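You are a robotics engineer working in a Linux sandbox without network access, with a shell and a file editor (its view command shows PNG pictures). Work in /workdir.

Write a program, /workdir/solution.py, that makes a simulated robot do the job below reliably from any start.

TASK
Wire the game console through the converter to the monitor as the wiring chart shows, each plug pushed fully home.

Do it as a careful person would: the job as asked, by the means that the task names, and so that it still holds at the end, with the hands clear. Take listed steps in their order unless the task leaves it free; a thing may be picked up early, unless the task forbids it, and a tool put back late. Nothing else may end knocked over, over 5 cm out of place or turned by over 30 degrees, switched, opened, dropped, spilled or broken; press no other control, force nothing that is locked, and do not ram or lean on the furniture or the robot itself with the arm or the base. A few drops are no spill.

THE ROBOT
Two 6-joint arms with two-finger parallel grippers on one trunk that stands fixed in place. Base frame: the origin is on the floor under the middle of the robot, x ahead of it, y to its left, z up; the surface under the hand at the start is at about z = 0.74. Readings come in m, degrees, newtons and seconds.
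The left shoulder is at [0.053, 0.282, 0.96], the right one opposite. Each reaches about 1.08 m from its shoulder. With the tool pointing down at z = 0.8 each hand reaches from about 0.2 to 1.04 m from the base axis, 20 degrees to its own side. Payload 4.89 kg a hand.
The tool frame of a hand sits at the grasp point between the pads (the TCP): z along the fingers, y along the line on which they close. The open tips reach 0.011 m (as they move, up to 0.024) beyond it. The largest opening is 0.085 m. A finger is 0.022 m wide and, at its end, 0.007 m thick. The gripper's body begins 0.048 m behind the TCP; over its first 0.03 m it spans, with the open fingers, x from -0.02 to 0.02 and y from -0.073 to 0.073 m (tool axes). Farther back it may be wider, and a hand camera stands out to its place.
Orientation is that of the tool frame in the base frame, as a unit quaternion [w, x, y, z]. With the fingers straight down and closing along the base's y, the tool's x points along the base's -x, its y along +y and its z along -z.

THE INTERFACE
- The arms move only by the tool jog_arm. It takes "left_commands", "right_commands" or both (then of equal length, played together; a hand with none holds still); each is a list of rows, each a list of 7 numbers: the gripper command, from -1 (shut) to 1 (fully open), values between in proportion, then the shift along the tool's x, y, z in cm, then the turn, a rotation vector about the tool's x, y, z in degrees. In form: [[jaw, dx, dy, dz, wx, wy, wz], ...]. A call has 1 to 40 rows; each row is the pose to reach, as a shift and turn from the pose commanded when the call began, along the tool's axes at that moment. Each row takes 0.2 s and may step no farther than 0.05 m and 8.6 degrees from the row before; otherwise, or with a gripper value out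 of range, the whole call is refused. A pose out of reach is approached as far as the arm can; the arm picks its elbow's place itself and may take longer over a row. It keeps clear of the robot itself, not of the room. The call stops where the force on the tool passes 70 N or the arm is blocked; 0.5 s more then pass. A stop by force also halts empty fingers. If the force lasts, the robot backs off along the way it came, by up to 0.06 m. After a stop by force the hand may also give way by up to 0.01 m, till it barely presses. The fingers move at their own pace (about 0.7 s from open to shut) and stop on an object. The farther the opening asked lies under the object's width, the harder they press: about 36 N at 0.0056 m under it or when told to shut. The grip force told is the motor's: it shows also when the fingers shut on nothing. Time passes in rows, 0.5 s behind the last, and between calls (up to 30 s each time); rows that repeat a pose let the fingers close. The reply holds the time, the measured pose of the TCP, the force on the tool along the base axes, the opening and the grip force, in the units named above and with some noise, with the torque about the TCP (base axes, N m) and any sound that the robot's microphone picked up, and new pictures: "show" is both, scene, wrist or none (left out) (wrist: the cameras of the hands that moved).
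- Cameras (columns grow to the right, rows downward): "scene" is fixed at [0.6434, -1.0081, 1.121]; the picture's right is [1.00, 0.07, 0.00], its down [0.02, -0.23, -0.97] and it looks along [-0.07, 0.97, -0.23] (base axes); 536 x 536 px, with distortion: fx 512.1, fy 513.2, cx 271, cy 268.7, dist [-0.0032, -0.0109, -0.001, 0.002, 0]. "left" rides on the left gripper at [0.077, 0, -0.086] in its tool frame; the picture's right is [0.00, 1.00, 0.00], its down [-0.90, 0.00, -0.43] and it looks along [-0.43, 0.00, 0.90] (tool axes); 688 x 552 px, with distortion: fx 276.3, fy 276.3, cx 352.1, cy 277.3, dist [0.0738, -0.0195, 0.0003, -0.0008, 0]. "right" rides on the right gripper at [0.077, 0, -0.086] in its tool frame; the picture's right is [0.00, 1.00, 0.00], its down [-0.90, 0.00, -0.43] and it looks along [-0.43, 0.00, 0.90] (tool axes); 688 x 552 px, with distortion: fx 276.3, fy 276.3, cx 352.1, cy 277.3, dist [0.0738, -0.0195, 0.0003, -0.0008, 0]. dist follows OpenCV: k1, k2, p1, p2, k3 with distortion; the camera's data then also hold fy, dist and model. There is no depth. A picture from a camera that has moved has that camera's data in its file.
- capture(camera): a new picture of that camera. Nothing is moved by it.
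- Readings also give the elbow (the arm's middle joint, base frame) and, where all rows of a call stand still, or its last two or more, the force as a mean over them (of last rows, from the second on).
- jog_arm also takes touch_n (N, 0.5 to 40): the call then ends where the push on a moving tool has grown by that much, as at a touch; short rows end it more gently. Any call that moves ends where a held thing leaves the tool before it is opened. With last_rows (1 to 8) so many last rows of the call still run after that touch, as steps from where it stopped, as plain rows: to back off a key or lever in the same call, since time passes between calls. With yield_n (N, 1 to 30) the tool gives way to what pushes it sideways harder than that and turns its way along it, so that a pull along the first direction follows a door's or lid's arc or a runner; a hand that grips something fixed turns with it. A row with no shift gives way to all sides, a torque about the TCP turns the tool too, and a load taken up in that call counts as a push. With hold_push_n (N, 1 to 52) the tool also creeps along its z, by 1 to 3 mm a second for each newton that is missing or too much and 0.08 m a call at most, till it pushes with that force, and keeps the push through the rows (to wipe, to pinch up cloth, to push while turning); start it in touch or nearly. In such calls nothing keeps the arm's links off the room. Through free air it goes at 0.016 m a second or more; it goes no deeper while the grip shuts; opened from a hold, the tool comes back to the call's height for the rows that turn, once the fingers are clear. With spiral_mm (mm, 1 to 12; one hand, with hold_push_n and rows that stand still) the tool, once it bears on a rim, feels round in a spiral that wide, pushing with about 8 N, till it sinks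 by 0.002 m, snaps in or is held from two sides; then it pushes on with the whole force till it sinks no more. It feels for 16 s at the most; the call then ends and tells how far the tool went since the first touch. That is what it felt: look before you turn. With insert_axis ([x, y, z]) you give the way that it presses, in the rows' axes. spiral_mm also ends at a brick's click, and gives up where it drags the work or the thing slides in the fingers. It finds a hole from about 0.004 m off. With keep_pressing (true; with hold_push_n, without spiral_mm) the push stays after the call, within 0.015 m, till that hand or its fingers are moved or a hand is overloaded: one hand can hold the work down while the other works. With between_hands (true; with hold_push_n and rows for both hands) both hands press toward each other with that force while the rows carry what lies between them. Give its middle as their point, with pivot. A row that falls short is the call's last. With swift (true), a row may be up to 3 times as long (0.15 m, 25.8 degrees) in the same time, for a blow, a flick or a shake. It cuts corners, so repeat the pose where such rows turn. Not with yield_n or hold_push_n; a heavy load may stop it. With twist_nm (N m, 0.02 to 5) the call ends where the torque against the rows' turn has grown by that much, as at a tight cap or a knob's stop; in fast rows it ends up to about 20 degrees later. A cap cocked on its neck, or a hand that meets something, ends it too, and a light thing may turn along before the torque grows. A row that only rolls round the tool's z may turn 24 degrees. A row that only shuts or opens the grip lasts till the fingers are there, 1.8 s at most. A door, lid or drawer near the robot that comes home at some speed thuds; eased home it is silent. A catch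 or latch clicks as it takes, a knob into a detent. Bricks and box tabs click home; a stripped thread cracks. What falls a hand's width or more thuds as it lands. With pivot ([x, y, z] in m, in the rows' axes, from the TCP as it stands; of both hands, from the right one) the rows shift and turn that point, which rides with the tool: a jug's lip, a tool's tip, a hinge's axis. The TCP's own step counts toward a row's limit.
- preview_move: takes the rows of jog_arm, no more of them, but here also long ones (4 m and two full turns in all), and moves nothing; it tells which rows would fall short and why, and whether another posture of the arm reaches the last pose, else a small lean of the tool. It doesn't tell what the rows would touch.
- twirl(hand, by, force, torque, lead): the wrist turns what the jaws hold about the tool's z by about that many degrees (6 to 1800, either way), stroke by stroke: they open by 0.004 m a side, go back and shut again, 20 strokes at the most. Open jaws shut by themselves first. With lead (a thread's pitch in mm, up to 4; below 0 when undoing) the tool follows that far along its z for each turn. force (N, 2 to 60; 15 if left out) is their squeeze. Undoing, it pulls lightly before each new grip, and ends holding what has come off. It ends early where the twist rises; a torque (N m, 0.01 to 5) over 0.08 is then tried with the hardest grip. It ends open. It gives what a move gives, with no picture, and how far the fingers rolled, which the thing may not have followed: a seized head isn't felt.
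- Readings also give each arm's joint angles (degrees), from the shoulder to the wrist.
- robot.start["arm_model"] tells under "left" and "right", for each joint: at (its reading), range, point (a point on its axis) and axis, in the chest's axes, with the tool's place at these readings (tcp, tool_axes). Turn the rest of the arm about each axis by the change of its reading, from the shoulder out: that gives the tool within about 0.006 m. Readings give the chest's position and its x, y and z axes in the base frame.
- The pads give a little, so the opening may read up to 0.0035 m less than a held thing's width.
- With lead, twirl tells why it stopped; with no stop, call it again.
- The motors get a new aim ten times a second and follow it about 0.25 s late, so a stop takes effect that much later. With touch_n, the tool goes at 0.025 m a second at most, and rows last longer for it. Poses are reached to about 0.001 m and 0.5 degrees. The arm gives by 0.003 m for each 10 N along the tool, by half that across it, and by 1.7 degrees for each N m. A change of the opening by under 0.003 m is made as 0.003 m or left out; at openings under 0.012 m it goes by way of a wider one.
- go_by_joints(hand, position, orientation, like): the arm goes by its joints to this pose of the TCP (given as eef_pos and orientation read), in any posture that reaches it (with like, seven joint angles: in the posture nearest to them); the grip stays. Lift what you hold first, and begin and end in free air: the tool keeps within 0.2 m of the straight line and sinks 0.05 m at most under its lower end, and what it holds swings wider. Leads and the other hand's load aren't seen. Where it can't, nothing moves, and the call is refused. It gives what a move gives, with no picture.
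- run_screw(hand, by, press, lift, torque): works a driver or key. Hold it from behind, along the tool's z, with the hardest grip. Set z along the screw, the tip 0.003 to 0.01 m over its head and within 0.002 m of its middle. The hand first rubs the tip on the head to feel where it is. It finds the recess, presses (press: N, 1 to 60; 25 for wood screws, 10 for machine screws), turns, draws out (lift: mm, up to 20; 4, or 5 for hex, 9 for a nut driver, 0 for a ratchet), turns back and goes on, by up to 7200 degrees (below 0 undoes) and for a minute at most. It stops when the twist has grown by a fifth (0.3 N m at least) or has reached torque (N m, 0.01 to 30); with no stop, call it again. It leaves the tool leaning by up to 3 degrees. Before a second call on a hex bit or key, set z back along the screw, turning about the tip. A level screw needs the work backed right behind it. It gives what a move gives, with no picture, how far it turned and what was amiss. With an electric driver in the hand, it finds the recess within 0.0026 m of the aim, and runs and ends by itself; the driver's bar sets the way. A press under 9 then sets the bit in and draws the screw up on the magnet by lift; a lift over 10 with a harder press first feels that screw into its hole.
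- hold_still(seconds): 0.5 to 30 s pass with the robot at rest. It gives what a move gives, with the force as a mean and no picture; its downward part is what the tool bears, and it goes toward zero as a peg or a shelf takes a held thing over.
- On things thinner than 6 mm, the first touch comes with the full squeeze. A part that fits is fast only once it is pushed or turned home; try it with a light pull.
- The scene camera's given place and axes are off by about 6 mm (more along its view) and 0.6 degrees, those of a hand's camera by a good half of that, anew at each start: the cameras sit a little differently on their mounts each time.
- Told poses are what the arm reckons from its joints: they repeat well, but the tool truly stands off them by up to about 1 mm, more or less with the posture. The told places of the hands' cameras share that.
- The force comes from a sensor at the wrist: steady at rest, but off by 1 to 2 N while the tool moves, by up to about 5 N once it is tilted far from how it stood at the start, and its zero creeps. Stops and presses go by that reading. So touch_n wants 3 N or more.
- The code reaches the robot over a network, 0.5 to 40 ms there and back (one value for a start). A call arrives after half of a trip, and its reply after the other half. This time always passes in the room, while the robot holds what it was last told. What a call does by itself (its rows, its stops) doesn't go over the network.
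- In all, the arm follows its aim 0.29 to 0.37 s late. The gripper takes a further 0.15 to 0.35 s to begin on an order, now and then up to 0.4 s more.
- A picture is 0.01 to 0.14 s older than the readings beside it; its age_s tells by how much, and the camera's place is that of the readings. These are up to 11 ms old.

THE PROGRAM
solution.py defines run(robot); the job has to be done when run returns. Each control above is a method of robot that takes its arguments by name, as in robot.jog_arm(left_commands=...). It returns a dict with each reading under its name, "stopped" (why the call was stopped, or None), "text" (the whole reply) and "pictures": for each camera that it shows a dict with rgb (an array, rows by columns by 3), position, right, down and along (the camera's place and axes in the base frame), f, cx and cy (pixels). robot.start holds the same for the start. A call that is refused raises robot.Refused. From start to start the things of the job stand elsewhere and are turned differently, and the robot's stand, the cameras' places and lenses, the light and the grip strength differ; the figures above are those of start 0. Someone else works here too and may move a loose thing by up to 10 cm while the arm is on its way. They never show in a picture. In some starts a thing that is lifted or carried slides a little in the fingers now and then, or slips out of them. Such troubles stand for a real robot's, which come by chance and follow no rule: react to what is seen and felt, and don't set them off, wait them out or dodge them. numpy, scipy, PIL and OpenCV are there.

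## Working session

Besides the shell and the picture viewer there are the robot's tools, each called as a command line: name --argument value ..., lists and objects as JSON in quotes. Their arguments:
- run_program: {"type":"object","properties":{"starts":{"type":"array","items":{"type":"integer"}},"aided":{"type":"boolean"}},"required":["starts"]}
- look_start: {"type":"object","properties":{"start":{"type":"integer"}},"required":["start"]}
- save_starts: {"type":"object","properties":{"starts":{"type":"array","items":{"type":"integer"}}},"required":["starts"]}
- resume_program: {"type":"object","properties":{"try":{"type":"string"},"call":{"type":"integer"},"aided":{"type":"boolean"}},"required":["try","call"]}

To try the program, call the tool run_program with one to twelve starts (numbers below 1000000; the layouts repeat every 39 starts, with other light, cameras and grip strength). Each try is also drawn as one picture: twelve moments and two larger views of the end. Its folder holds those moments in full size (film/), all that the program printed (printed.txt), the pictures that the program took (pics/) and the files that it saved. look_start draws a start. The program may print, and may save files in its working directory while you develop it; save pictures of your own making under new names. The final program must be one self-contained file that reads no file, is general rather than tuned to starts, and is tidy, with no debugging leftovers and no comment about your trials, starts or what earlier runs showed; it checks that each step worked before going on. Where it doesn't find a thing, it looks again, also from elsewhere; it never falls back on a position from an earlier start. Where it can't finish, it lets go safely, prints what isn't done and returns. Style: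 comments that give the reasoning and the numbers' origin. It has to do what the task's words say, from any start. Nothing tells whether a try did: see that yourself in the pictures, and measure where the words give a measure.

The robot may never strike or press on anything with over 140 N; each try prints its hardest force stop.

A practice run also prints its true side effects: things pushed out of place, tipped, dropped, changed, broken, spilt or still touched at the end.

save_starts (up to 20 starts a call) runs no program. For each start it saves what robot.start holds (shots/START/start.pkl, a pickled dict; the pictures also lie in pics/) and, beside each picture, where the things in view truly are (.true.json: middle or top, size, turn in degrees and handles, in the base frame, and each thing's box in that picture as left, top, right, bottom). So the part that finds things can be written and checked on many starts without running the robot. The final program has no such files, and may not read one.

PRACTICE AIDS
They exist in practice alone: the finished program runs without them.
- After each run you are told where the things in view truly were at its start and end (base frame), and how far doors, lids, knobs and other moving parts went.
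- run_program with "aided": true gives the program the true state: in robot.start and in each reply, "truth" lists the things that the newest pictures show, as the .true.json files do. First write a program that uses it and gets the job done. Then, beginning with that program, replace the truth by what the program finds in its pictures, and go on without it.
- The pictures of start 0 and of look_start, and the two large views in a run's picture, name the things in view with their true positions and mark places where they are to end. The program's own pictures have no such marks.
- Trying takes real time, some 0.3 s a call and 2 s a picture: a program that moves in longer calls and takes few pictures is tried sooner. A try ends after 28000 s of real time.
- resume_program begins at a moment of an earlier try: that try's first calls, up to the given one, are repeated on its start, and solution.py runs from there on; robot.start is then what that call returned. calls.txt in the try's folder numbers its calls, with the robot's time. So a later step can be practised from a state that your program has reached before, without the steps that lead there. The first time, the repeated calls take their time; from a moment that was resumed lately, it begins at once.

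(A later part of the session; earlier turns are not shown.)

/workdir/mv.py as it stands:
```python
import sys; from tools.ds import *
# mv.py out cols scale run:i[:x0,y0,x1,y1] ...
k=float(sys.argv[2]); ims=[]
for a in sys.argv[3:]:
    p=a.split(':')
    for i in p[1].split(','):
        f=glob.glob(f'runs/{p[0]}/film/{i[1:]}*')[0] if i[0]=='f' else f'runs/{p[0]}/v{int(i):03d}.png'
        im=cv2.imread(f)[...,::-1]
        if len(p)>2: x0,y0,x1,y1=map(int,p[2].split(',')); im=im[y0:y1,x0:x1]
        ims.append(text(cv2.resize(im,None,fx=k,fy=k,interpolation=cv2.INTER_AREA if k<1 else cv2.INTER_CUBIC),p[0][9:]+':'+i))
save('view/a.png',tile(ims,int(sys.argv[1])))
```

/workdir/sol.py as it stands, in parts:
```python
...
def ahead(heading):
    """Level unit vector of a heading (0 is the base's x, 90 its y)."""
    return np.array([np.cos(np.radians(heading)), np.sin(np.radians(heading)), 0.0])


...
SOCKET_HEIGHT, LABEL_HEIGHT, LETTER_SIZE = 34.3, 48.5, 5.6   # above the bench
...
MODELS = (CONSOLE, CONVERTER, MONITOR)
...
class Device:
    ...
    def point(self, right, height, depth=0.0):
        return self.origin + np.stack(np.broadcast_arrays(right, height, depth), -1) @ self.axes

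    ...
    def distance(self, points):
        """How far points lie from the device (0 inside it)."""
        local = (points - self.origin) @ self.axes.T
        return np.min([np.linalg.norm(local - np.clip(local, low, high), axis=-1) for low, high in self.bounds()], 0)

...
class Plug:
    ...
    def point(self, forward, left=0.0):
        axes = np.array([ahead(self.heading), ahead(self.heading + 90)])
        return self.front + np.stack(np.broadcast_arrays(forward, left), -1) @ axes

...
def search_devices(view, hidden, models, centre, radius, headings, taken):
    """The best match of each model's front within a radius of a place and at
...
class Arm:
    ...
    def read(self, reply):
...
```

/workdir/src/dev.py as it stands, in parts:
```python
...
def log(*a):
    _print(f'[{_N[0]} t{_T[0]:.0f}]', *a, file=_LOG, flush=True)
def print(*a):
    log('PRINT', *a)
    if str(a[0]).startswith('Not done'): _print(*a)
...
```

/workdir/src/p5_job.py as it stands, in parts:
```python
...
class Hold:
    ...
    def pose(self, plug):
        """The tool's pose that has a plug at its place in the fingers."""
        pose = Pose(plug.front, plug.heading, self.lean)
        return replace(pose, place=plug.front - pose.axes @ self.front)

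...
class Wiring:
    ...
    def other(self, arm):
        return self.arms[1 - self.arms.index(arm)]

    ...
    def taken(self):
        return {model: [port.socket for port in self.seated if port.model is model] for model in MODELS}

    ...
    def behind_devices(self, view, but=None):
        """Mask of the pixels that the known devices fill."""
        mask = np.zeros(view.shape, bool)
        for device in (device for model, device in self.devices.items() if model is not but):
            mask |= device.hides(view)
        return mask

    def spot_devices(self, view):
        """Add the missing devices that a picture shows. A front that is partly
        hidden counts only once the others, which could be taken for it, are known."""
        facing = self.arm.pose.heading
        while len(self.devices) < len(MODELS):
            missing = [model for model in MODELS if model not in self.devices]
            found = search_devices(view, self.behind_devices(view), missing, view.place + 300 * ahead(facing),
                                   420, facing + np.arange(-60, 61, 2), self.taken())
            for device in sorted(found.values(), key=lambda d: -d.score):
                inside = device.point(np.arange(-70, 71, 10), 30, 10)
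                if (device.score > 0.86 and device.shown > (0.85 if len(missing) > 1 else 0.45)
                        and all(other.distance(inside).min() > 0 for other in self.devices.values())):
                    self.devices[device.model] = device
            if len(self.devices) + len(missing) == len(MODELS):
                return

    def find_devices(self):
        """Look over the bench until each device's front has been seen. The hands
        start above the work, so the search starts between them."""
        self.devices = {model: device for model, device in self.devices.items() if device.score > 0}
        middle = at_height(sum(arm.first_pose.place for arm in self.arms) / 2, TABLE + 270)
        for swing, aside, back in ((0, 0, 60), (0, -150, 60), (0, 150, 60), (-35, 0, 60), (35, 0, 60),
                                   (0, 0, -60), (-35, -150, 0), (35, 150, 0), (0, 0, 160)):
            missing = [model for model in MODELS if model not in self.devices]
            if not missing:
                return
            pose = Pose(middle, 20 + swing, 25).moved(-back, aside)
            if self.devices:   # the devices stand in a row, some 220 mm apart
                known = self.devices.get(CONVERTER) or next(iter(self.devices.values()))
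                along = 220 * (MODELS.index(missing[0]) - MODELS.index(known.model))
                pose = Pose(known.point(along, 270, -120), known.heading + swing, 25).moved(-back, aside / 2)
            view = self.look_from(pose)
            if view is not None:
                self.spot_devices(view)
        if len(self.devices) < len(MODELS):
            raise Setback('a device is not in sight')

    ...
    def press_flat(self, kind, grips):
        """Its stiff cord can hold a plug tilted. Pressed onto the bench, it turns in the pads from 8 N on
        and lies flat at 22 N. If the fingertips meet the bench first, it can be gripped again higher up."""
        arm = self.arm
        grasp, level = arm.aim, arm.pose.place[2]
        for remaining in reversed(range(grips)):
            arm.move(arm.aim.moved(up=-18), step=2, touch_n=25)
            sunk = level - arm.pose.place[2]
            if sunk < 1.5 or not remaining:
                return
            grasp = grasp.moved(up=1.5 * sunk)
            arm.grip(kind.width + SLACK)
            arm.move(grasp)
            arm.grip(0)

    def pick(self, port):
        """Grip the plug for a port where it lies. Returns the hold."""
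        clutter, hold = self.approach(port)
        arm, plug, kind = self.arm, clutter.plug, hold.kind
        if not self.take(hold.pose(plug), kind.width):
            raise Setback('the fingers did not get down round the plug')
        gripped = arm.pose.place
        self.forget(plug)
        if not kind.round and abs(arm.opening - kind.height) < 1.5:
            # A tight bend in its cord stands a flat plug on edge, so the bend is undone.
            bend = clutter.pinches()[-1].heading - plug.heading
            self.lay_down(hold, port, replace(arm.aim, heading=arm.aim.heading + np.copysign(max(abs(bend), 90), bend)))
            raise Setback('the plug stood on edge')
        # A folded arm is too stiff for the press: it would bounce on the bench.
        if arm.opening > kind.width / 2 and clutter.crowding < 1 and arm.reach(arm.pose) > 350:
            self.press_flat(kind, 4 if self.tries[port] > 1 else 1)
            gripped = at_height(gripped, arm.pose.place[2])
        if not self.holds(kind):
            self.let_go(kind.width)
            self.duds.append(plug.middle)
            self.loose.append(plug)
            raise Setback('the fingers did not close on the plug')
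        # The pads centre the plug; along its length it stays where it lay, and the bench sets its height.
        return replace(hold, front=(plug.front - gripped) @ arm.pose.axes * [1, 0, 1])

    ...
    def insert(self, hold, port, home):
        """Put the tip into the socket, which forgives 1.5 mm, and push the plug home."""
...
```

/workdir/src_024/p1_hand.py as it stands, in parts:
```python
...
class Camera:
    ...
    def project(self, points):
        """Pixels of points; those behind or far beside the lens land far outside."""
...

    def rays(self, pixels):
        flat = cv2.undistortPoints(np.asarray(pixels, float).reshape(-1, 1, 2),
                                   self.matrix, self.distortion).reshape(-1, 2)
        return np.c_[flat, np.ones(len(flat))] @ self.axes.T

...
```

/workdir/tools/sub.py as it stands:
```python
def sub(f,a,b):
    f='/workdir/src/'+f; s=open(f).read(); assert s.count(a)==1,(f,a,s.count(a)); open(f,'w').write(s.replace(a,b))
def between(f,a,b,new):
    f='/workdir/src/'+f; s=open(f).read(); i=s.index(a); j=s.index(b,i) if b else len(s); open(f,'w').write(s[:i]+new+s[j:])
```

```bash
cd /workdir && sed -n 285,322p src/p5_job.py; ./lg 035_start151 0 30; ./lg 028_start112 0 12; python mv.py 2 0.8 035_start151:0,1 028_start112:0,1
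```

```text
                                   (0, 0, -60), (-35, -150, 0), (35, 150, 0), (0, 0, 160)):
            missing = [model for model in MODELS if model not in self.devices]
            if not missing:
                return
            pose = Pose(middle, 20 + swing, 25).moved(-back, aside)
            if self.devices:   # the devices stand in a row, some 220 mm apart
                known = self.devices.get(CONVERTER) or next(iter(self.devices.values()))
                along = 220 * (MODELS.index(missing[0]) - MODELS.index(known.model))
                pose = Pose(known.point(along, 270, -120), known.heading + swing, 25).moved(-back, aside / 2)
            view = self.look_from(pose)
            if view is not None:
                self.spot_devices(view)
        if len(self.devices) < len(MODELS):
            raise Setback('a device is not in sight')

    def refit(self, view, model, held=()):
        """Update a device's place from a close picture. If it is not there, its
        score becomes 0, and it is looked for afresh before the next step."""
        hidden = self.behind_devices(view, model) | grown(view.cover(held), 5)
        device = fit_device(view, hidden, self.devices[model], self.taken()[model])
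        if device.score < 0.8 and model is CONVERTER:   # it is screwed down, so the picture is at fault
            return True
        if device.score < 0.8:
            device = search_devices(view, hidden, [model], device.origin, 130,
                                    device.heading + np.arange(-30, 31, 2), self.taken())[model]
            if device.score < 0.88 or device.shown < 0.45:
                device = replace(self.devices[model], score=0.0)
        self.devices[model] = device
        return device.score > 0

    def access(self, monitor):
        """How far the converter stands from the hand and the cord at the
        monitor's nearest socket."""
        socket = monitor.model.sockets[0]
        home = Hold.planned(socket.kind, 0).pose(Plug(socket.kind, monitor.mouth(socket), monitor.heading))
        hand = hand_points(round(socket.kind.width + SLACK)) @ home.axes.T
        cord = monitor.point(socket.offset - 4, SOCKET_HEIGHT, np.arange(-80, 0, 10))
        points = np.vstack([home.place + hand, home.moved(-socket.kind.tip - 12).place + hand, cord])
[1] l 12 P[348,399,1139.6] h-3.9 l0.2 F [0,0,-0.1] w 85.2 
[2] r 7 P[414,-321,1010.3] h20.0 l24.9 F [0,-0,-1.9] w 85.2 
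[3] VIEW 0 look_from
[3] search_devices -> <console [512,-158.3] h-0.1 s0.96 v1.00> <converter [511,-375.5] h-0.2 s0.97 v1.00> <monitor [534,-551.6] h-2.4 s0.76 v0.78>
[3] search_devices -> <monitor [534,-551.6] h-2.4 s0.88 v0.61>
[3] slide_path -> (<monitor [534,-551.6] h-2.4 s0.88 v0.61> <monitor [533,-586.5] h-2.4 s0.88 v0.61>)
[3] PRINT Setback: the hand cannot get beside the monitor
[3] slide_path -> (<monitor [534,-551.6] h-2.4 s0.88 v0.61> <monitor [533,-586.5] h-2.4 s0.88 v0.61>)
[3] PRINT Setback: the hand cannot get beside the monitor
[3] slide_path -> (<monitor [534,-551.6] h-2.4 s0.88 v0.61> <monitor [533,-586.5] h-2.4 s0.88 v0.61>)
[3] PRINT Setback: the hand cannot get beside the monitor
[3] slide_path -> (<monitor [534,-551.6] h-2.4 s0.88 v0.61> <monitor [533,-586.5] h-2.4 s0.88 v0.61>)
[3] PRINT Setback: the hand cannot get beside the monitor
[3] slide_path -> (<monitor [534,-551.6] h-2.4 s0.88 v0.61> <monitor [533,-586.5] h-2.4 s0.88 v0.61>)
[3] PRINT Setback: the hand cannot get beside the monitor
[3] slide_path -> (<monitor [534,-551.6] h-2.4 s0.88 v0.61> <monitor [533,-586.5] h-2.4 s0.88 v0.61>)
[3] PRINT Setback: the hand cannot get beside the monitor
[3] slide_path -> (<monitor [534,-551.6] h-2.4 s0.88 v0.61> <monitor [533,-586.5] h-2.4 s0.88 v0.61>)
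[3] PRINT Setback: the hand cannot get beside the monitor
[3] slide_path -> (<monitor [534,-551.6] h-2.4 s0.88 v0.61> <monitor [533,-586.5] h-2.4 s0.88 v0.61>)
[3] PRINT Setback: the hand cannot get beside the monitor
[3] slide_path -> (<monitor [534,-551.6] h-2.4 s0.88 v0.61> <monitor [533,-586.5] h-2.4 s0.88 v0.61>)
[3] PRINT Setback: the hand cannot get beside the monitor
[3] slide_path -> (<monitor [534,-551.6] h-2.4 s0.88 v0.61> <monitor [533,-586.5] h-2.4 s0.88 v0.61>)
[3] PRINT Setback: the hand cannot get beside the monitor
[4] r 4 P[380,-369,1009.9] h-0.1 l15.3 F [0,-0,-1.1] w 85.2 
[5] VIEW 1 look_from
[6] r 8 P[531,-366,1009.4] h-0.3 l61.7 F [0,-0,-4.5] w 85.2 
[7] VIEW 2 look_from
[8] r 16 P[162,-690,1140.4] h-69.3 l0.1 F [-0,0,0.2] w 85.2 
[8] PRINT Not done: no plug in monitor SOUND IN,converter VIDEO IN,console VIDEO OUT,console SOUND OUT,monitor INPUT B,monitor 5 V OUT,converter 5 V I
[1] l 12 P[349,403,1139.1] h-3.1 l-0.1 F [-0,0,0.0] w 85.1 
[2] r 7 P[444,-332,1010.6] h20.1 l25.1 F [0,0,-1.4] w 85.1 
[3] VIEW 0 look_from
[3] search_devices -> <console [510,-160.0] h0.0 s0.93 v1.00> <converter [510,-376.4] h0.0 s0.95 v1.00> <monitor [534,-552.7] h-2.2 s0.69 v0.77>
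[3] search_devices -> <monitor [532,-608.5] h-2.3 s0.89 v0.49>
[4] r 5 P[360,-376,1009.9] h0.2 l10.1 F [0,0,-0.9] w 85.1 
[5] VIEW 1 look_from
[5] note_plugs -> (<video [477,-214.4] h-75 s0.89> <video [415,-229.9] h-75 s0.88> <flat power [450,-306.4] h109 s0.88> <screen [457,-409.2] h103 s0.8
[5] next_port -> monitor SOUND IN
[6] r 13 P[253,-324,857.4] h-86.9 l15.2 F [0,1,-0.1] w 21.1 
[7] VIEW 2 inspect
[7] note_plugs -> (<sound [253,-354.8] h-88 s0.90> <sound [299,-352.2] h-86 s0.89> <round power [415,-336.6] h100 s0.88> <flat power [451,-308.0] h109
[7] clutter <sound [253,-354.8] h-88 s0.90> 0
[7] plan_fetch -> (right P[256,-333,768.3] h-88.0 l30.0 11.30 [-1,40,0.0])
[8] r 6 P[255,-334,784.5] h-88.2 l30.2 F [1,1,0.8] w 21.1 
[9] r 6 T7 P[255,-334,768.0] h-88.2 l30.1 F [1,1,0.1] w 21.1 
[10] r 1 P[255,-334,768.2] h-88.2 l30.2 F [0,1,0.6] w 12.1 
[11] r 6 T7 P[254,-294,778.1] h-88.2 l30.1 F [1,1,-0.4] w 12.1 
[12] r 4 T6 P[255,-294,768.1] h-88.2 l30.2 F [1,1,1.5] w 12.1 
```

View /workdir/view/a.png

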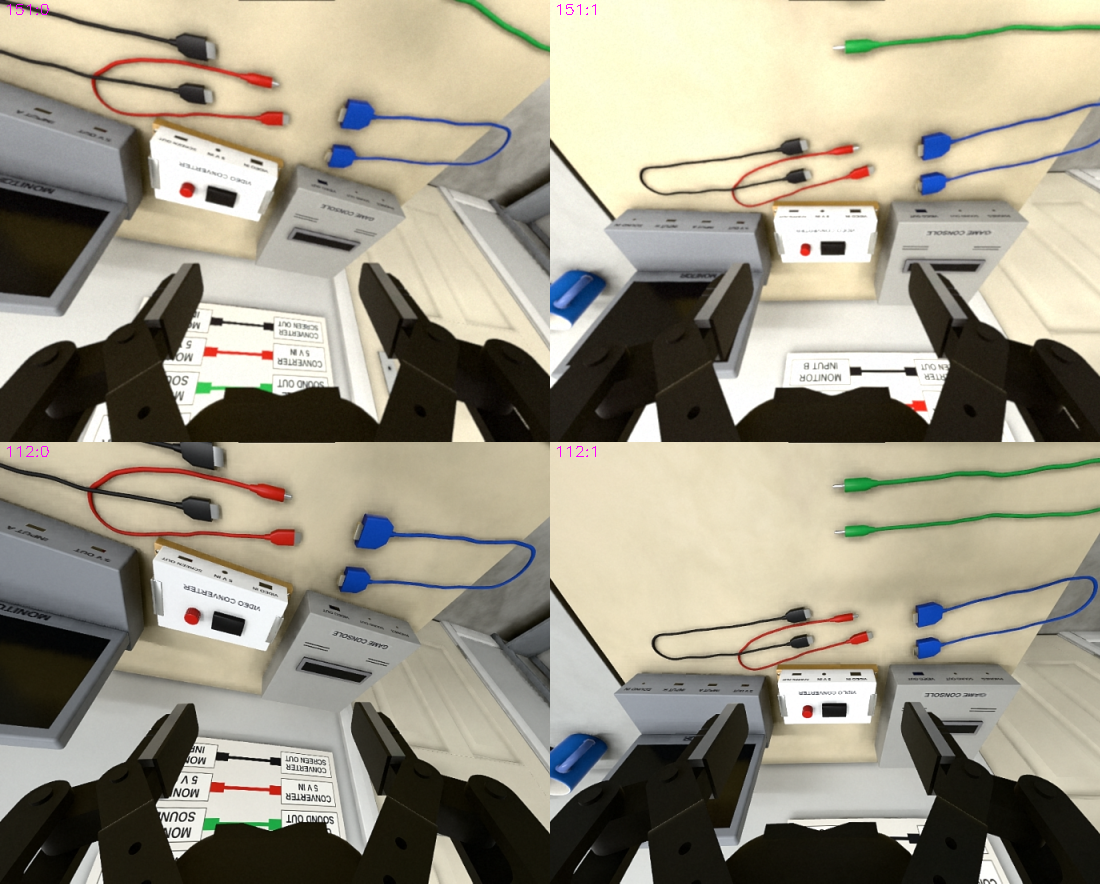

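```bash
cd /workdir && ./sm 035_start125; ./sm 035_start123; grep -n "next_port" runs/035_start125/log.txt | head -20
```

```text
125(8):  |moni.SOUND |cons.VIDEO |34 cons.SOUND v6 c61 FETCH v7 |conv.VIDEO |moni.INPUT |88 conv.SCREE v13 c31 FETCH v14 |moni.5VOUT |127 conv.5VIN v18 [plug slipped in fingers] |142 conv.5VIN v21 v22 [fingers did not close on plug] |156 conv.5VIN v23 [fingers did not close on plug] +++++++ |252 None. [no plug in converter 5 V IN]
123(6):  |moni.SOUND |22 cons.VIDEO v5 FETCH v6 c236 FETCH v7 |55 conv.VIDEO v9 c14 FETCH v10 |79 cons.SOUND v12 v13 FETCH v14 |104 moni.INPUT v16 FETCH v17 |moni.5VOUT |145 conv.5VIN v21 c38 FETCH v22 [plug slipped in fingers] |169 conv.5VIN v25 v26 [fingers did not close on plug] |conv.5VIN |202 conv.SCREE v29 checkT
10:[5 t15] next_port  -> monitor SOUND IN
36:[20 t63] next_port  -> console VIDEO OUT
61:[34 t94] next_port  -> console SOUND OUT
100:[58 t150] next_port  -> converter VIDEO IN
126:[73 t187] next_port  -> monitor INPUT B
152:[88 t221] next_port  -> converter SCREEN OUT
191:[112 t270] next_port  -> monitor 5 V OUT
217:[127 t308] next_port  -> converter 5 V IN
244:[142 t348] next_port  -> converter 5 V IN
266:[156 t372] next_port  -> converter 5 V IN
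284:[168 t392] next_port  -> converter 5 V IN
302:[180 t412] next_port  -> converter 5 V IN
320:[192 t430] next_port  -> converter 5 V IN
338:[204 t450] next_port  -> converter 5 V IN
356:[216 t468] next_port  -> converter 5 V IN
374:[228 t488] next_port  -> converter 5 V IN
392:[240 t507] next_port  -> converter 5 V IN
410:[252 t526] next_port  -> None
```

```bash
cd /workdir && ./lg 035_start125 127 168 140; python mv.py 3 0.6 035_start125:18,19,20,21,22,23
```

```text
[127] r 4 P[808,-71,853.3] h37.0 l0.7 F [0,-0,0.4] w 26.7 
[127] next_port -> converter 5 V IN
[128] r 19 P[528,-87,832.9] h163.9 l-0.1 F [-1,0,0.7] w 20.7 
[129] VIEW 18 inspect
[129] note_plugs -> (<round power [559,-97.3] h150 s0.96>)
[129] clutter <round power [559,-97.3] h150 s0.96> 0
[129] approach -> (<round power [559,-97.3] h150 s0.96> H(round power l0 [-15,0,22.1]))
[130] r 6 P[572,-105,783.6] h150.1 l0.1 F [-0,-1,0.4] w 20.7 
[131] r 5 T7 P[572,-105,767.0] h150.1 l0.1 F [-0,-0,1.1] w 20.7 
[132] r 1 P[572,-105,767.1] h150.1 l0.1 F [-0,-0,1.3] w 12.0 
[133] r 10 T25 P[573,-104,765.1] h150.1 l0.1 F [-0,-0,2.5] w 11.7 TOUCH
[133] pick -> H(round power l0 [-15,-0,19.5])
[134] r 3 T7 P[572,-105,824.6] h150.1 l0.1 F [-0,-0,-0.3] w 11.7 
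[135] r 18 T7 P[668,-12,838.2] h45.1 l12.4 F [0,-0,0.7] w 11.7 
[136] VIEW 19 aim_at
[136] offset -> (0.44 5.44 0.16)
[137] r 18 T10 P[635,-43,835.1] h149.7 l-0.1 F [-0,-0,-0.1] w 11.7 
[138] VIEW 20 lay_down
[138] clutter <round power [621,-36.3] h150 s1.00> 1
[139] r 5 T10 P[648,-30,789.8] h149.7 l0.1 F [-0,-0,0.2] w 11.7 
[140] r 8 T6 P[649,-30,765.2] h149.7 l0.1 F [-0,-0,0.3] w 11.7 
[141] r 1 P[649,-30,765.2] h149.7 l0.1 F [-0,-0,0.3] w 21.3 
[142] r 4 P[651,-32,825.2] h149.7 l-0.3 F [-0,-0,0.3] w 21.3 
[142] lay_down -> None
[142] PRINT converter 5 V IN: the plug slipped in the fingers
[142] next_port -> converter 5 V IN
[143] r 4 P[617,-12,832.7] h149.7 l-0.3 F [-0,-0,0.8] w 21.3 
[144] VIEW 21 inspect
[144] note_plugs -> (<round power [638,-11.9] h123 s0.96>)
[145] r 7 P[628,5,832.6] h123.2 l0.3 F [-0,-0,0.9] w 21.3 
[146] VIEW 22 inspect
[146] note_plugs -> (<round power [639,-11.3] h123 s0.96>)
[146] clutter <round power [639,-11.3] h123 s0.96> 0
[146] approach -> (<round power [639,-11.3] h123 s0.96> H(round power l0 [-15,0,22.1]))
[147] r 5 P[647,-23,784.5] h122.9 l0.1 F [0,-1,0.7] w 21.3 
[148] r 6 T7 P[647,-24,767.9] h122.9 l0.1 F [-0,-0,0.8] w 21.3 
[149] r 1 P[647,-24,768.0] h122.8 l0.1 F [-0,-1,0.9] w 12.0 
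[150] r 10 T25 P[649,-23,765.1] h122.9 l0.1 F [-0,-0,2.4] w 11.7 TOUCH
[151] r 1 P[649,-23,764.8] h122.9 l0.1 F [-0,-1,1.1] w 21.3 
[152] r 2 P[647,-23,772.0] h122.9 l0.2 F [-0,-0,0.0] w 21.3 
[153] r 1 P[648,-23,775.9] h122.9 l0.2 F [-0,-0,8.2] w 0.0 
[154] r 10 T25 P[652,-22,775.9] h122.8 l0.5 F [-0,-0,3.9] w 0.0 TOUCH
[155] r 1 P[651,-22,774.9] h122.8 l0.5 F [-0,-0,0.6] w 20.7 
[156] r 4 P[653,-24,834.7] h122.8 l0.5 F [-0,-0,-0.1] w 20.7 
[156] PRINT converter 5 V IN: the fingers did not close on the plug
[156] next_port -> converter 5 V IN
[157] r 4 P[627,5,832.2] h123.2 l-0.0 F [-0,-0,0.5] w 20.7 
[158] VIEW 23 inspect
[158] note_plugs -> (<round power [639,-9.8] h119 s0.97>)
[158] clutter <round power [639,-9.8] h119 s0.97> 0
[158] approach -> (<round power [639,-9.8] h119 s0.97> H(round power l0 [-15,0,22.1]))
[159] r 5 P[647,-23,783.4] h119.0 l0.1 F [-0,-0,0.7] w 20.7 
[160] r 5 T7 P[647,-22,767.5] h119.0 l0.1 F [0,-0,0.2] w 20.7 
[161] r 1 P[647,-22,767.5] h119.0 l0.1 F [0,-0,0.3] w 12.0 
[162] r 10 T25 P[647,-22,765.1] h119.0 l0.1 F [-0,-0,2.7] w 11.7 TOUCH
[163] r 1 P[647,-22,764.7] h119.0 l0.1 F [-0,-0,1.3] w 21.3 
[164] r 2 P[645,-23,770.9] h119.0 l0.0 F [0,-0,0.5] w 21.3 
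[165] r 1 P[647,-22,775.5] h119.0 l0.1 F [0,-0,9.6] w 0.0 
[166] r 10 T25 P[649,-22,775.9] h119.1 l0.5 F [-0,-1,3.0] w 0.0 TOUCH
[167] r 1 P[649,-22,774.8] h119.1 l0.5 F [0,-0,0.4] w 20.7 
[168] r 4 P[651,-24,835.2] h119.1 l0.5 F [-0,-0,-0.1] w 20.7 
[168] PRINT converter 5 V IN: the fingers did not close on the plug
[168] next_port -> converter 5 V IN
```

View /workdir/view/a.png

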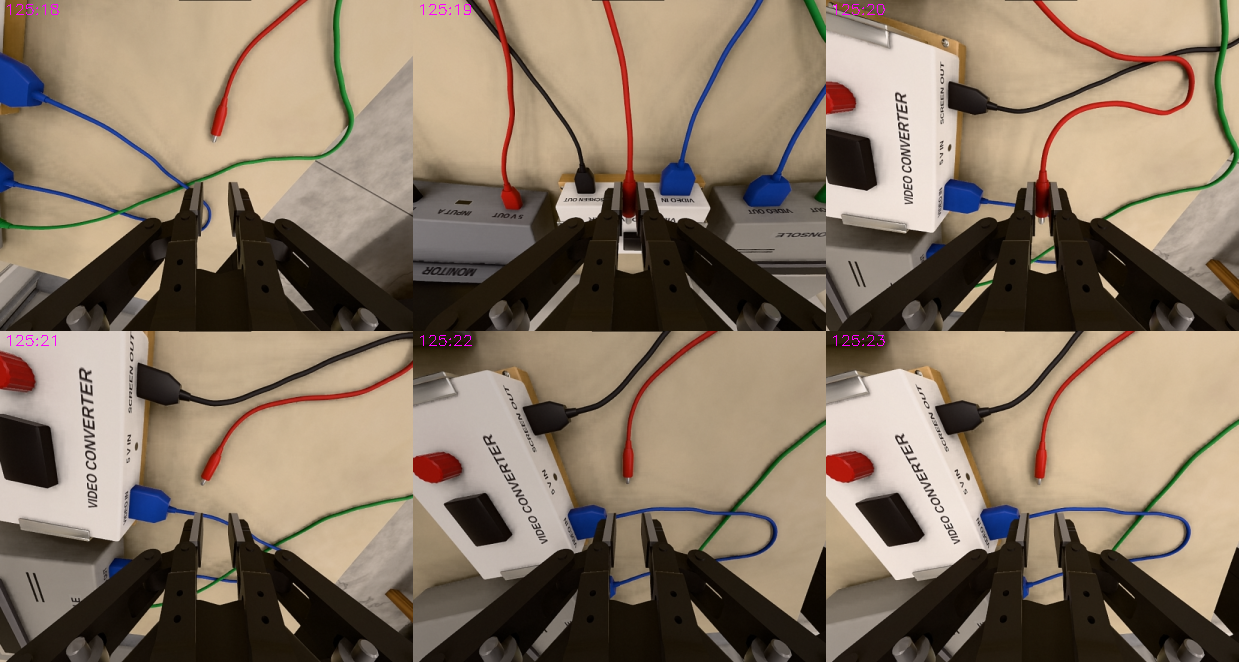

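```bash
cd /workdir && cat > /tmp/sunk.py <<'E'
import re,glob,collections,numpy as np
S=collections.defaultdict(list)
for f in sorted(glob.glob('runs/03[0-5]*/log.txt')+glob.glob('runs/028*/log.txt')):
    L=open(f).read().split('\n'); kind=None; prev=None
    for l in L:
        m=re.search(r'approach +-> \(<(.*?) \[.*H\(.* l(\d+)',l)
        if m: kind=(m.group(1),int(m.group(2))); n=0
        m=re.search(r'jog \w (\d+) (.*?) ?P\[(.*?), (.*?), (.*?)\].* w ([\d.]+)',l)
        if m:
            z=float(m.group(5))
            if kind and m.group(1)=='10' and '25.0' in m.group(2) and z<790:
                S[kind].append((round(prev-z,1),round(z,1),n)); n+=1
            prev=z
        if 'pick ' in l or 'PRINT' in l: kind=None
for k in sorted(S):
    a=np.array([s for s in S[k] if s[2]==0]); print(k,len(a),'sunk',np.percentile(a[:,0],[0,25,50,75,100]),'z',np.percentile(a[:,1],[0,25,50,75,100]),'regrips',[s for s in S[k] if s[2]][:8])
E
python /tmp/sunk.py; ./sm 035_start126 | cut -c1-900
```

```text
('flat power', 0) 17 sunk [0.  0.1 0.1 0.8 3.4] z [764.4 766.7 767.4 767.6 767.8] regrips []
('flat power', 20) 1 sunk [1.2 1.2 1.2 1.2 1.2] z [766.7 766.7 766.7 766.7 766.7] regrips []
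('round power', 0) 30 sunk [0.1   1.925 2.6   3.    3.6  ] z [764.2  764.7  765.1  765.45 767.3 ] regrips [(3.9, 765.8, 1), (-0.3, 776.7, 2), (0.0, 775.9, 1), (-0.4, 775.9, 1), (-0.2, 775.9, 1), (-0.1, 775.8, 1), (-0.1, 775.9, 1), (-0.3, 775.9, 1)]
('screen', 0) 30 sunk [0.    0.1   0.2   0.375 1.4  ] z [766.2   766.9   767.3   767.475 768.3  ] regrips []
('screen', 10) 7 sunk [0.1  0.75 1.6  2.2  2.4 ] z [765.8  765.95 766.1  767.5  768.1 ] regrips [(4.3, 766.0, 1), (6.7, 767.6, 2)]
('screen', 20) 2 sunk [0.2 0.2 0.2 0.2 0.2] z [766.9   767.275 767.65  768.025 768.4  ] regrips []
('screen', 30) 1 sunk [0.1 0.1 0.1 0.1 0.1] z [767.8 767.8 767.8 767.8 767.8] regrips []
('sound', 0) 28 sunk [0.3  0.6  1.6  2.55 3.6 ] z [764.2   764.975 765.95  767.025 768.1  ] regrips []
('sound', 10) 5 sunk [0.  1.2 1.3 1.5 2. ] z [766.5 766.6 766.8 767.  768.7] regrips []
('sound', 20) 3 sunk [1.2 1.2 1.2 1.2 1.2] z [766.3  766.55 766.8  766.9  767.  ] regrips []
('sound', 30) 2 sunk [-0.7   -0.275  0.15   0.575  1.   ] z [766.6  767.15 767.7  768.25 768.8 ] regrips []
('video', 0) 34 sunk [-0.3  0.   0.1  0.3  2.6] z [764.3   766.225 766.45  766.8   767.5  ] regrips []
('video', 10) 1 sunk [0. 0. 0. 0. 0.] z [766.9 766.9 766.9 766.9 766.9] regrips []
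126(9):  |moni.SOUND |conv.VIDEO |cons.VIDEO |52 cons.SOUND v9 v10 c34 FETCH v11 c16 |moni.INPUT |92 conv.5VIN v15 c14 FETCH v16 |conv.SCREE |133 moni.5VOUT v21 c132 FETCH v22 c135 FETCH v23 c127 FETCH v24 nosnap SHORT@181! 184SEE( converter 5 V IN 1.80)  checkF 196SEE( converter 5 V IN 1.84)  checkF |196 conv.5VIN v34 v35 v36 v37 v38 v39 v40 v41 v42 [its plug does not come to lie free] ++++++++ |468 None. [no plug in converter 5 V IN]
```

```bash
cd /workdir && ./lg 035_start126 162 200 170; python mv.py 3 0.6 035_start126:24,25,26,27,29,30,31,32,33
```

```text
[162] r 13 T7 P[785,-96,842.0] h41.7 l12.0 F [-0,0,0.0] w 17.2 
[163] VIEW 25 aim_at
[163] offset -> (0.55 -0.06 -0.12)
[163] refit <monitor [876,-127.6] h41.8 s0.98 v0.63> -> True <monitor [876,-127.3] h41.8 s0.97 v0.73>
[163] aim_at -> P[809,-74,795.4] h41.8 l0.0
[164] r 4 P[798,-84,797.2] h41.7 l0.2 F [-0,1,-0.5] w 17.2 
[165] r 9 P[805,-78,795.4] h41.6 l-0.1 F [-5,1,-0.8] w 17.2 
[166] r 9 T25 P[811,-72,794.7] h41.3 l0.1 F [-16,1,-0.5] w 16.8 {'heard': 'snap'} 
[166] push -> True
[167] r 2 P[811,-73,794.5] h41.5 l0.7 F [-5,3,-3.5] w 16.8 
[168] r 1 P[811,-73,794.6] h41.5 l0.7 F [0,1,-0.2] w 26.8 
[169] r 4 P[809,-74,856.6] h41.4 l1.0 F [-0,1,-0.3] w 26.8 
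[170] r 10 P[509,139,870.0] h45.4 l10.0 F [0,0,-0.3] w 85.2 
[171] VIEW 26 look_from
[171] refit <console [548,179.0] h45.4 s0.94 v0.64> -> True <console [548,178.9] h45.4 s0.95 v0.96>
[171] offset -> (0.93 0.72 0.16)
[171] offset -> (0.88 -0.26 -0.01)
[172] r 6 P[657,-16,870.2] h45.3 l10.0 F [0,1,0.1] w 85.2 
[173] VIEW 27 look_from
[173] refit <converter [696,23.4] h45.1 s0.94 v0.39> -> True <converter [697,23.6] h45.0 s0.93 v0.99>
[173] offset -> (0.93 0.48 -0.28)
[173] offset -> (0.88 -1.80 -0.35)
[173] offset -> (0.82 0.19 -0.24)
[174] r 7 P[835,-164,870.2] h41.9 l9.9 F [-0,0,0.0] w 85.2 
[175] VIEW 28 look_from
[175] refit <monitor [876,-127.3] h41.8 s0.97 v0.73> -> True <monitor [876,-126.7] h41.4 s0.97 v0.88>
[175] offset -> (0.88 0.31 -0.07)
[175] offset -> (0.82 0.37 -0.00)
[175] offset -> (0.92 0.62 -0.08)
[176] r 8 P[687,6,836.0] h44.9 l0.2 F [0,0,0.5] w 31.2 
[177] r 6 T6 P[688,6,797.2] h44.9 l0.2 F [-0,0,1.0] w 31.2 
[178] r 1 P[688,6,797.3] h44.9 l0.2 F [0,0,1.0] w 10.8 
[179] r 8 T25 P[693,11,801.8] h44.9 l0.8 F [-10,0,13.3] w 0.0 
[179] push -> False
[180] r 2 P[693,11,801.7] h44.9 l1.2 F [-4,-0,12.6] w 0.0 
[181] r 1 P[693,11,802.1] h44.9 l1.0 F [0,0,0.2] w 20.8 SHORT
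[182] r 2 P[691,8,861.5] h44.9 l1.0 F [-0,0,0.2] w 20.8 
[183] r 2 P[691,8,861.5] h44.9 l1.0 F [-0,0,0.2] w 20.8 
[184] r 4 P[691,8,861.5] h44.9 l1.0 F [-0,0,0.2] w 20.8 
[184] see_to ( converter 5 V IN 1.80) -> None
[184] check -> False
[185] r 6 P[509,139,870.9] h45.6 l10.1 F [0,0,-0.1] w 85.2 
[186] VIEW 29 look_from
[186] refit <console [548,178.9] h45.4 s0.95 v0.96> -> True <console [548,179.0] h45.3 s0.95 v0.97>
[186] offset -> (0.93 0.79 0.09)
[186] offset -> (0.88 -0.21 -0.01)
[187] r 6 P[657,-15,870.0] h45.1 l10.1 F [0,0,-0.2] w 85.2 
[188] VIEW 30 look_from
[188] refit <converter [697,23.6] h45.0 s0.93 v0.99> -> True <converter [697,23.4] h44.8 s0.94 v0.99>
[188] offset -> (0.93 0.43 -0.32)
[188] offset -> (0.90 -1.84 0.01)
[188] offset -> (0.82 0.15 -0.44)
[189] r 7 P[835,-163,869.6] h41.4 l10.1 F [0,1,-0.1] w 85.2 
[190] VIEW 31 look_from
[190] refit <monitor [876,-126.7] h41.4 s0.97 v0.88> -> True <monitor [876,-126.6] h41.4 s0.97 v0.88>
[190] offset -> (0.88 0.14 -0.03)
[190] offset -> (0.82 0.49 0.11)
[190] offset -> (0.92 0.69 -0.32)
[191] r 8 P[687,6,836.9] h44.7 l0.1 F [-0,1,0.3] w 31.6 
[192] r 7 T6 P[688,6,796.6] h44.7 l0.1 F [-0,0,0.2] w 31.6 
[193] r 1 P[688,6,796.6] h44.7 l0.1 F [-0,0,0.0] w 11.2 
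[194] r 9 P[681,-0,798.7] h44.7 l0.4 F [-0,1,0.5] w 0.0 the held thing left the tool; the commanded pose is now the measured o 
[195] r 1 P[681,-0,798.7] h44.7 l0.4 F [-0,0,-0.6] w 20.8 
[196] r 4 P[678,-2,858.1] h44.7 l0.4 F [0,0,-0.3] w 20.8 
[196] lay_down -> None
[196] see_to ( converter 5 V IN 1.84) -> None
[196] check -> False
[196] next_port -> converter 5 V IN
[197] r 6 P[590,-82,1009.9] h44.6 l9.9 F [-0,0,0.3] w 84.8 
[198] VIEW 32 look_from
[198] note_plugs -> (<round power [688,-96.7] h38 s0.56>)
[199] r 6 P[753,-188,949.7] h44.7 l10.0 F [0,0,0.4] w 84.8 
[200] VIEW 33 look_from
[200] note_plugs -> (<round power [663,-110.4] h59 s0.73> <round power [631,-163.0] h-121 s0.65> <round power [700,-84.4] h26 s0.55>)
```

View /workdir/view/a.png

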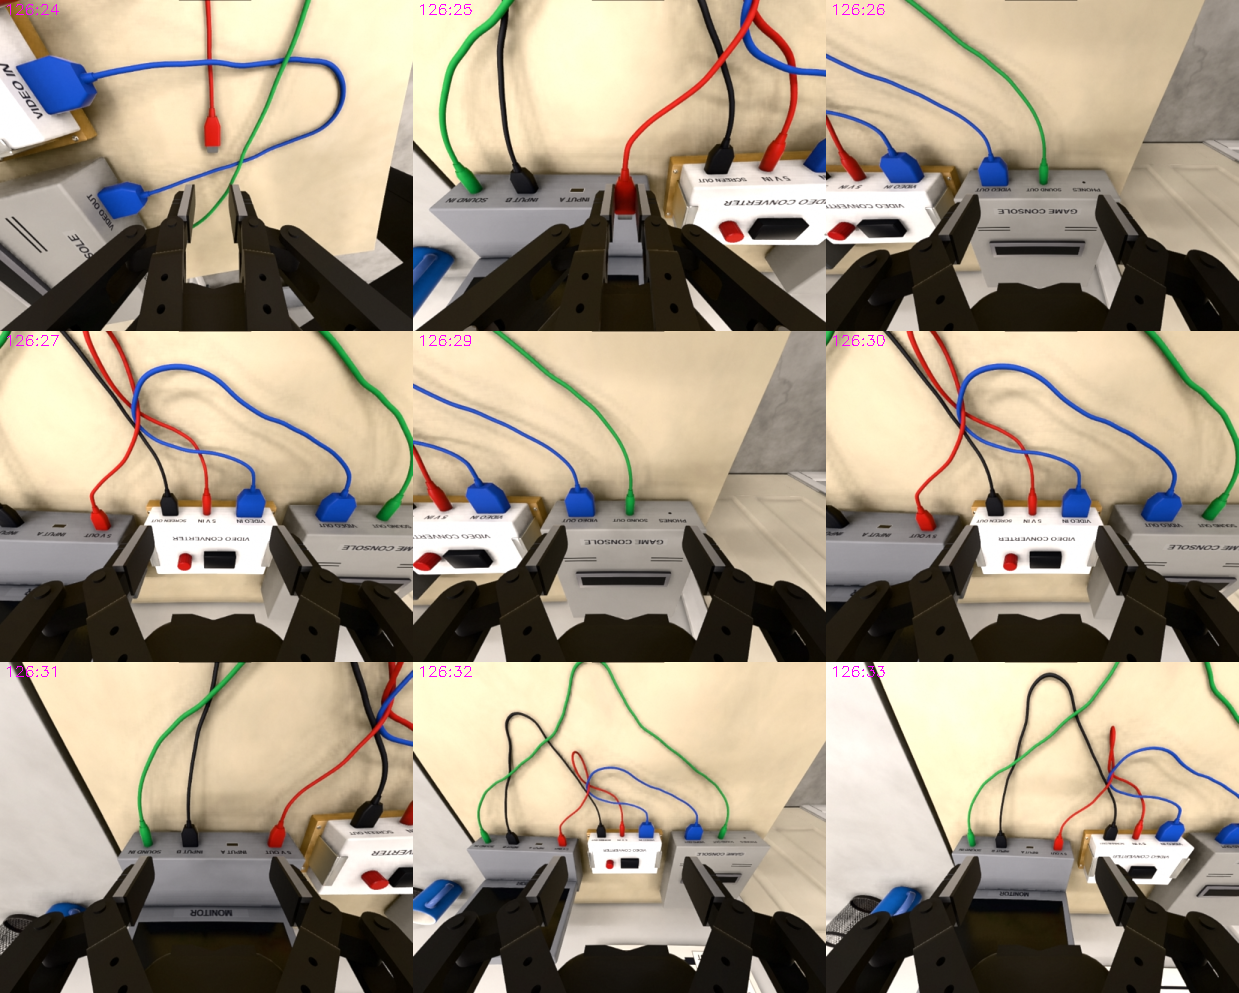

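```bash
cd /workdir && ls runs/035_start126 | grep -v '^v[0-9]' ; ./lg 035_start126 103 118 150; cat runs/035_start126/printed.txt | head -30 | cut -c1-300; grep -h -A8 "VIEW.*look_from" runs/035_*/log.txt runs/028_*/log.txt | grep -A3 "refit <converter" | grep offset | awk '{print $5,$6,$7}' | tr '\n' ' ' | cut -c1-1600
```

```text
calls.txt
film
film.png
log.txt
pics
printed.txt
solution.py
views.pkl
[103] VIEW 16 inspect
[103] note_plugs -> (<round power [569,-117.1] h117 s0.97> <flat power [594,-83.0] h120 s0.96> <screen [727,-134.4] h107 s0.71> <screen [390,-129.0] h
[103] clutter <round power [569,-117.1] h117 s0.97> 0
[103] approach -> (<round power [569,-117.1] h117 s0.97> H(round power l0 [-15,0,22.1]))
[104] r 5 P[576,-130,783.7] h117.1 l-0.0 F [1,0,0.7] w 20.8 
[105] r 5 T7 P[576,-131,767.8] h117.1 l-0.0 F [0,0,0.6] w 20.8 
[106] r 1 P[576,-131,767.8] h117.1 l-0.0 F [0,0,0.5] w 12.0 
[107] r 10 T25 P[577,-130,764.2] h117.0 l0.1 F [0,-0,0.9] w 11.6 TOUCH
[107] pick -> H(round power l0 [-15,-0,18.6])
[108] r 3 T7 P[576,-130,824.6] h117.1 l0.2 F [1,0,0.4] w 11.6 
[109] r 13 T7 P[668,-13,837.5] h44.8 l11.8 F [-0,0,-0.4] w 11.6 
[110] VIEW 17 aim_at
[110] offset -> (0.46 -0.34 0.08)
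[110] refit <converter [697,23.4] h44.8 s0.92 v0.48> -> True <converter [696,23.5] h45.0 s0.92 v0.71>
[110] aim_at -> P[690,8,792.9] h45.0 l0.0
[111] r 4 P[678,-2,792.1] h44.9 l-0.1 F [-0,1,0.5] w 11.6 
[112] r 9 P[685,4,792.1] h44.8 l-0.3 F [-6,0,1.6] w 11.6 
[113] r 10 T25 P[690,8,791.9] h44.9 l-0.3 F [-23,0,5.2] w 11.6 {'heard': 'snap'} 
[113] push -> True
[114] r 2 P[690,8,791.6] h44.8 l0.6 F [-6,-0,1.1] w 11.6 
[115] r 1 P[690,8,791.6] h44.9 l0.5 F [-0,0,0.0] w 21.2 
[116] r 4 P[689,7,852.6] h44.9 l0.9 F [0,0,-0.5] w 21.2 
[116] next_port -> converter SCREEN OUT
[117] r 6 P[590,-82,1009.7] h44.9 l9.8 F [0,0,0.3] w 85.2 
[118] VIEW 18 look_from
[118] note_plugs -> (<flat power [590,18.4] h120 s0.91> <screen [728,-136.2] h107 s0.91>)
Not done: no plug in converter 5 V IN
t 1192.7 seated 7
(0.93 -0.50 -0.34) (0.86 -1.22 0.02) (0.77 -0.17 -0.13) (0.94 0.23 -0.13) (0.87 -0.79 -0.70) (0.82 0.23 -0.13) (0.93 0.39 -0.25) (0.89 -0.79 0.01) (0.84 0.41 -0.29) (0.93 0.46 0.39) (0.87 -0.96 -0.12) (0.83 -0.18 0.02) (0.92 -0.54 -0.03) (0.89 -0.95 -0.69) (0.84 -0.11 -0.62) (0.94 0.14 -0.15) (0.87 -0.49 -0.38) (0.82 0.08 -0.37) (0.93 0.48 -0.28) (0.88 -1.80 -0.35) (0.82 0.19 -0.24) (0.93 0.43 -0.32) (0.90 -1.84 0.01) (0.82 0.15 -0.44) (0.93 0.45 0.03) (0.88 -0.54 -0.63) (0.84 0.21 -0.06) (0.93 0.29 0.22) (0.88 -0.66 -0.78) (0.83 0.05 -0.23) (0.93 0.32 0.24) (0.90 -0.85 0.01) (0.84 0.06 -0.45) (0.92 0.43 -0.25) (0.88 -0.66 -0.02) (0.84 0.26 -0.02) (0.93 0.48 0.06) (0.88 -0.24 -0.31) (0.87 0.52 -0.27) (0.93 0.49 0.28) (0.87 -0.58 -0.46) (0.82 0.44 -0.30) (0.94 0.34 0.10) (0.88 -0.44 -0.60) (0.87 0.38 -0.09) (0.93 0.37 0.37) (0.88 -0.65 -0.60) (0.84 -0.02 -0.17) (0.94 0.31 0.03) (0.87 -0.58 -0.49) (0.85 0.50 -0.33) (0.94 0.54 0.13) (0.89 -0.71 0.01) (0.87 0.43 -0.22) 
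```

```bash
cd /workdir && cp -r src src_035 && cat tools/sub.py && cat > /tmp/e1.py <<'E'
import sys; sys.path.insert(0,'/workdir')
from tools.sub import *
F='src/p5_job.py'
between(F,'    def spot_devices(self, view):','    def find_devices(self):','''    def spot_devices(self, view):
        """Add the missing devices that a picture shows. Half a front matches about as well
        one socket further on, or on another device. So a partly hidden one counts only once
        the others are known, and only if there is room in the picture on both sides of it."""
        facing = self.arm.pose.heading
        while len(self.devices) < len(MODELS):
            missing = [model for model in MODELS if model not in self.devices]
            found = search_devices(view, self.behind_devices(view), missing, view.place + 300 * ahead(facing),
                                   420, facing + np.arange(-60, 61, 2), self.taken())
            for device in sorted(found.values(), key=lambda d: -d.score):
                inside = device.point(np.arange(-70, 71, 10), 30, 10)
                framed = view.frames(device.point(np.array([-160, 160]), SOCKET_HEIGHT))
                if (device.score > 0.86 and device.shown > (0.45 if framed and len(missing) == 1 else 0.85)
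                        and all(other.distance(inside).min() > 0 for other in self.devices.values())):
                    self.devices[device.model] = device
            if len(self.devices) + len(missing) == len(MODELS):
                return

''')
sub('src/p1_hand.py','''    def rays(self, pixels):''','''    def frames(self, points):
        pixels = self.project(points)
        return ((pixels >= 0) & (pixels < self.shape[::-1])).all()

    def rays(self, pixels):''')
sub(F,'''            self.press_flat(kind, 4 if self.tries[port] > 1 else 1)
''','''            self.press_flat(kind, 4 if self.tries[port] % 2 == 0 and not kind.round else 1)
''')
sub(F,'''        and lies flat at 22 N. If the fingertips meet the bench first, it can be gripped again higher up."""''',
'''        and lies flat at 22 N. If the fingertips meet the bench first, a flat plug can be gripped again
        higher up; a round one would be squeezed out."""''')
E
python /tmp/e1.py; grep -n "def see_to" -A56 src/p5_job.py | head -5
```

```text
def sub(f,a,b):
    f='/workdir/src/'+f; s=open(f).read(); assert s.count(a)==1,(f,a,s.count(a)); open(f,'w').write(s.replace(a,b))
def between(f,a,b,new):
    f='/workdir/src/'+f; s=open(f).read(); i=s.index(a); j=s.index(b,i) if b else len(s); open(f,'w').write(s[:i]+new+s[j:])
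762:    def see_to(self, port, gap):
763-        """Grip a doubtful plug, which may stand a gap short of home, and push it. If
764-        that did not help the time before, take it out, to be put in afresh."""
765-        plug, kind = self.seated_plug(port), port.socket.kind
766-        plan = self.plan(plug, port, margin=-1)Traceback (most recent call last):
  File "/tmp/e1.py", line 4, in <module>
    between(F,'    def spot_devices(self, view):','    def find_devices(self):','''    def spot_devices(self, view):
    ~~~~~~~^^^^^^^^^^^^^^^^^^^^^^^^^^^^^^^^^^^^^^^^^^^^^^^^^^^^^^^^^^^^^^^^^^^^^^^^^^^^^^^^^^^^^^^^^^^^^^^^^^^^^^^^^
            """Add the missing devices that a picture shows. Half a front matches about as well
            ^^^^^^^^^^^^^^^^^^^^^^^^^^^^^^^^^^^^^^^^^^^^^^^^^^^^^^^^^^^^^^^^^^^^^^^^^^^^^^^^^^^
    ...<15 lines>...
    
    
    ''')
    ^^^^
  File "/workdir/tools/sub.py", line 4, in between
    f='/workdir/src/'+f; s=open(f).read(); i=s.index(a); j=s.index(b,i) if b else len(s); open(f,'w').write(s[:i]+new+s[j:])
                           ~~~~^^^
FileNotFoundError: [Errno 2] No such file or directory: '/workdir/src/src/p5_job.py'
```

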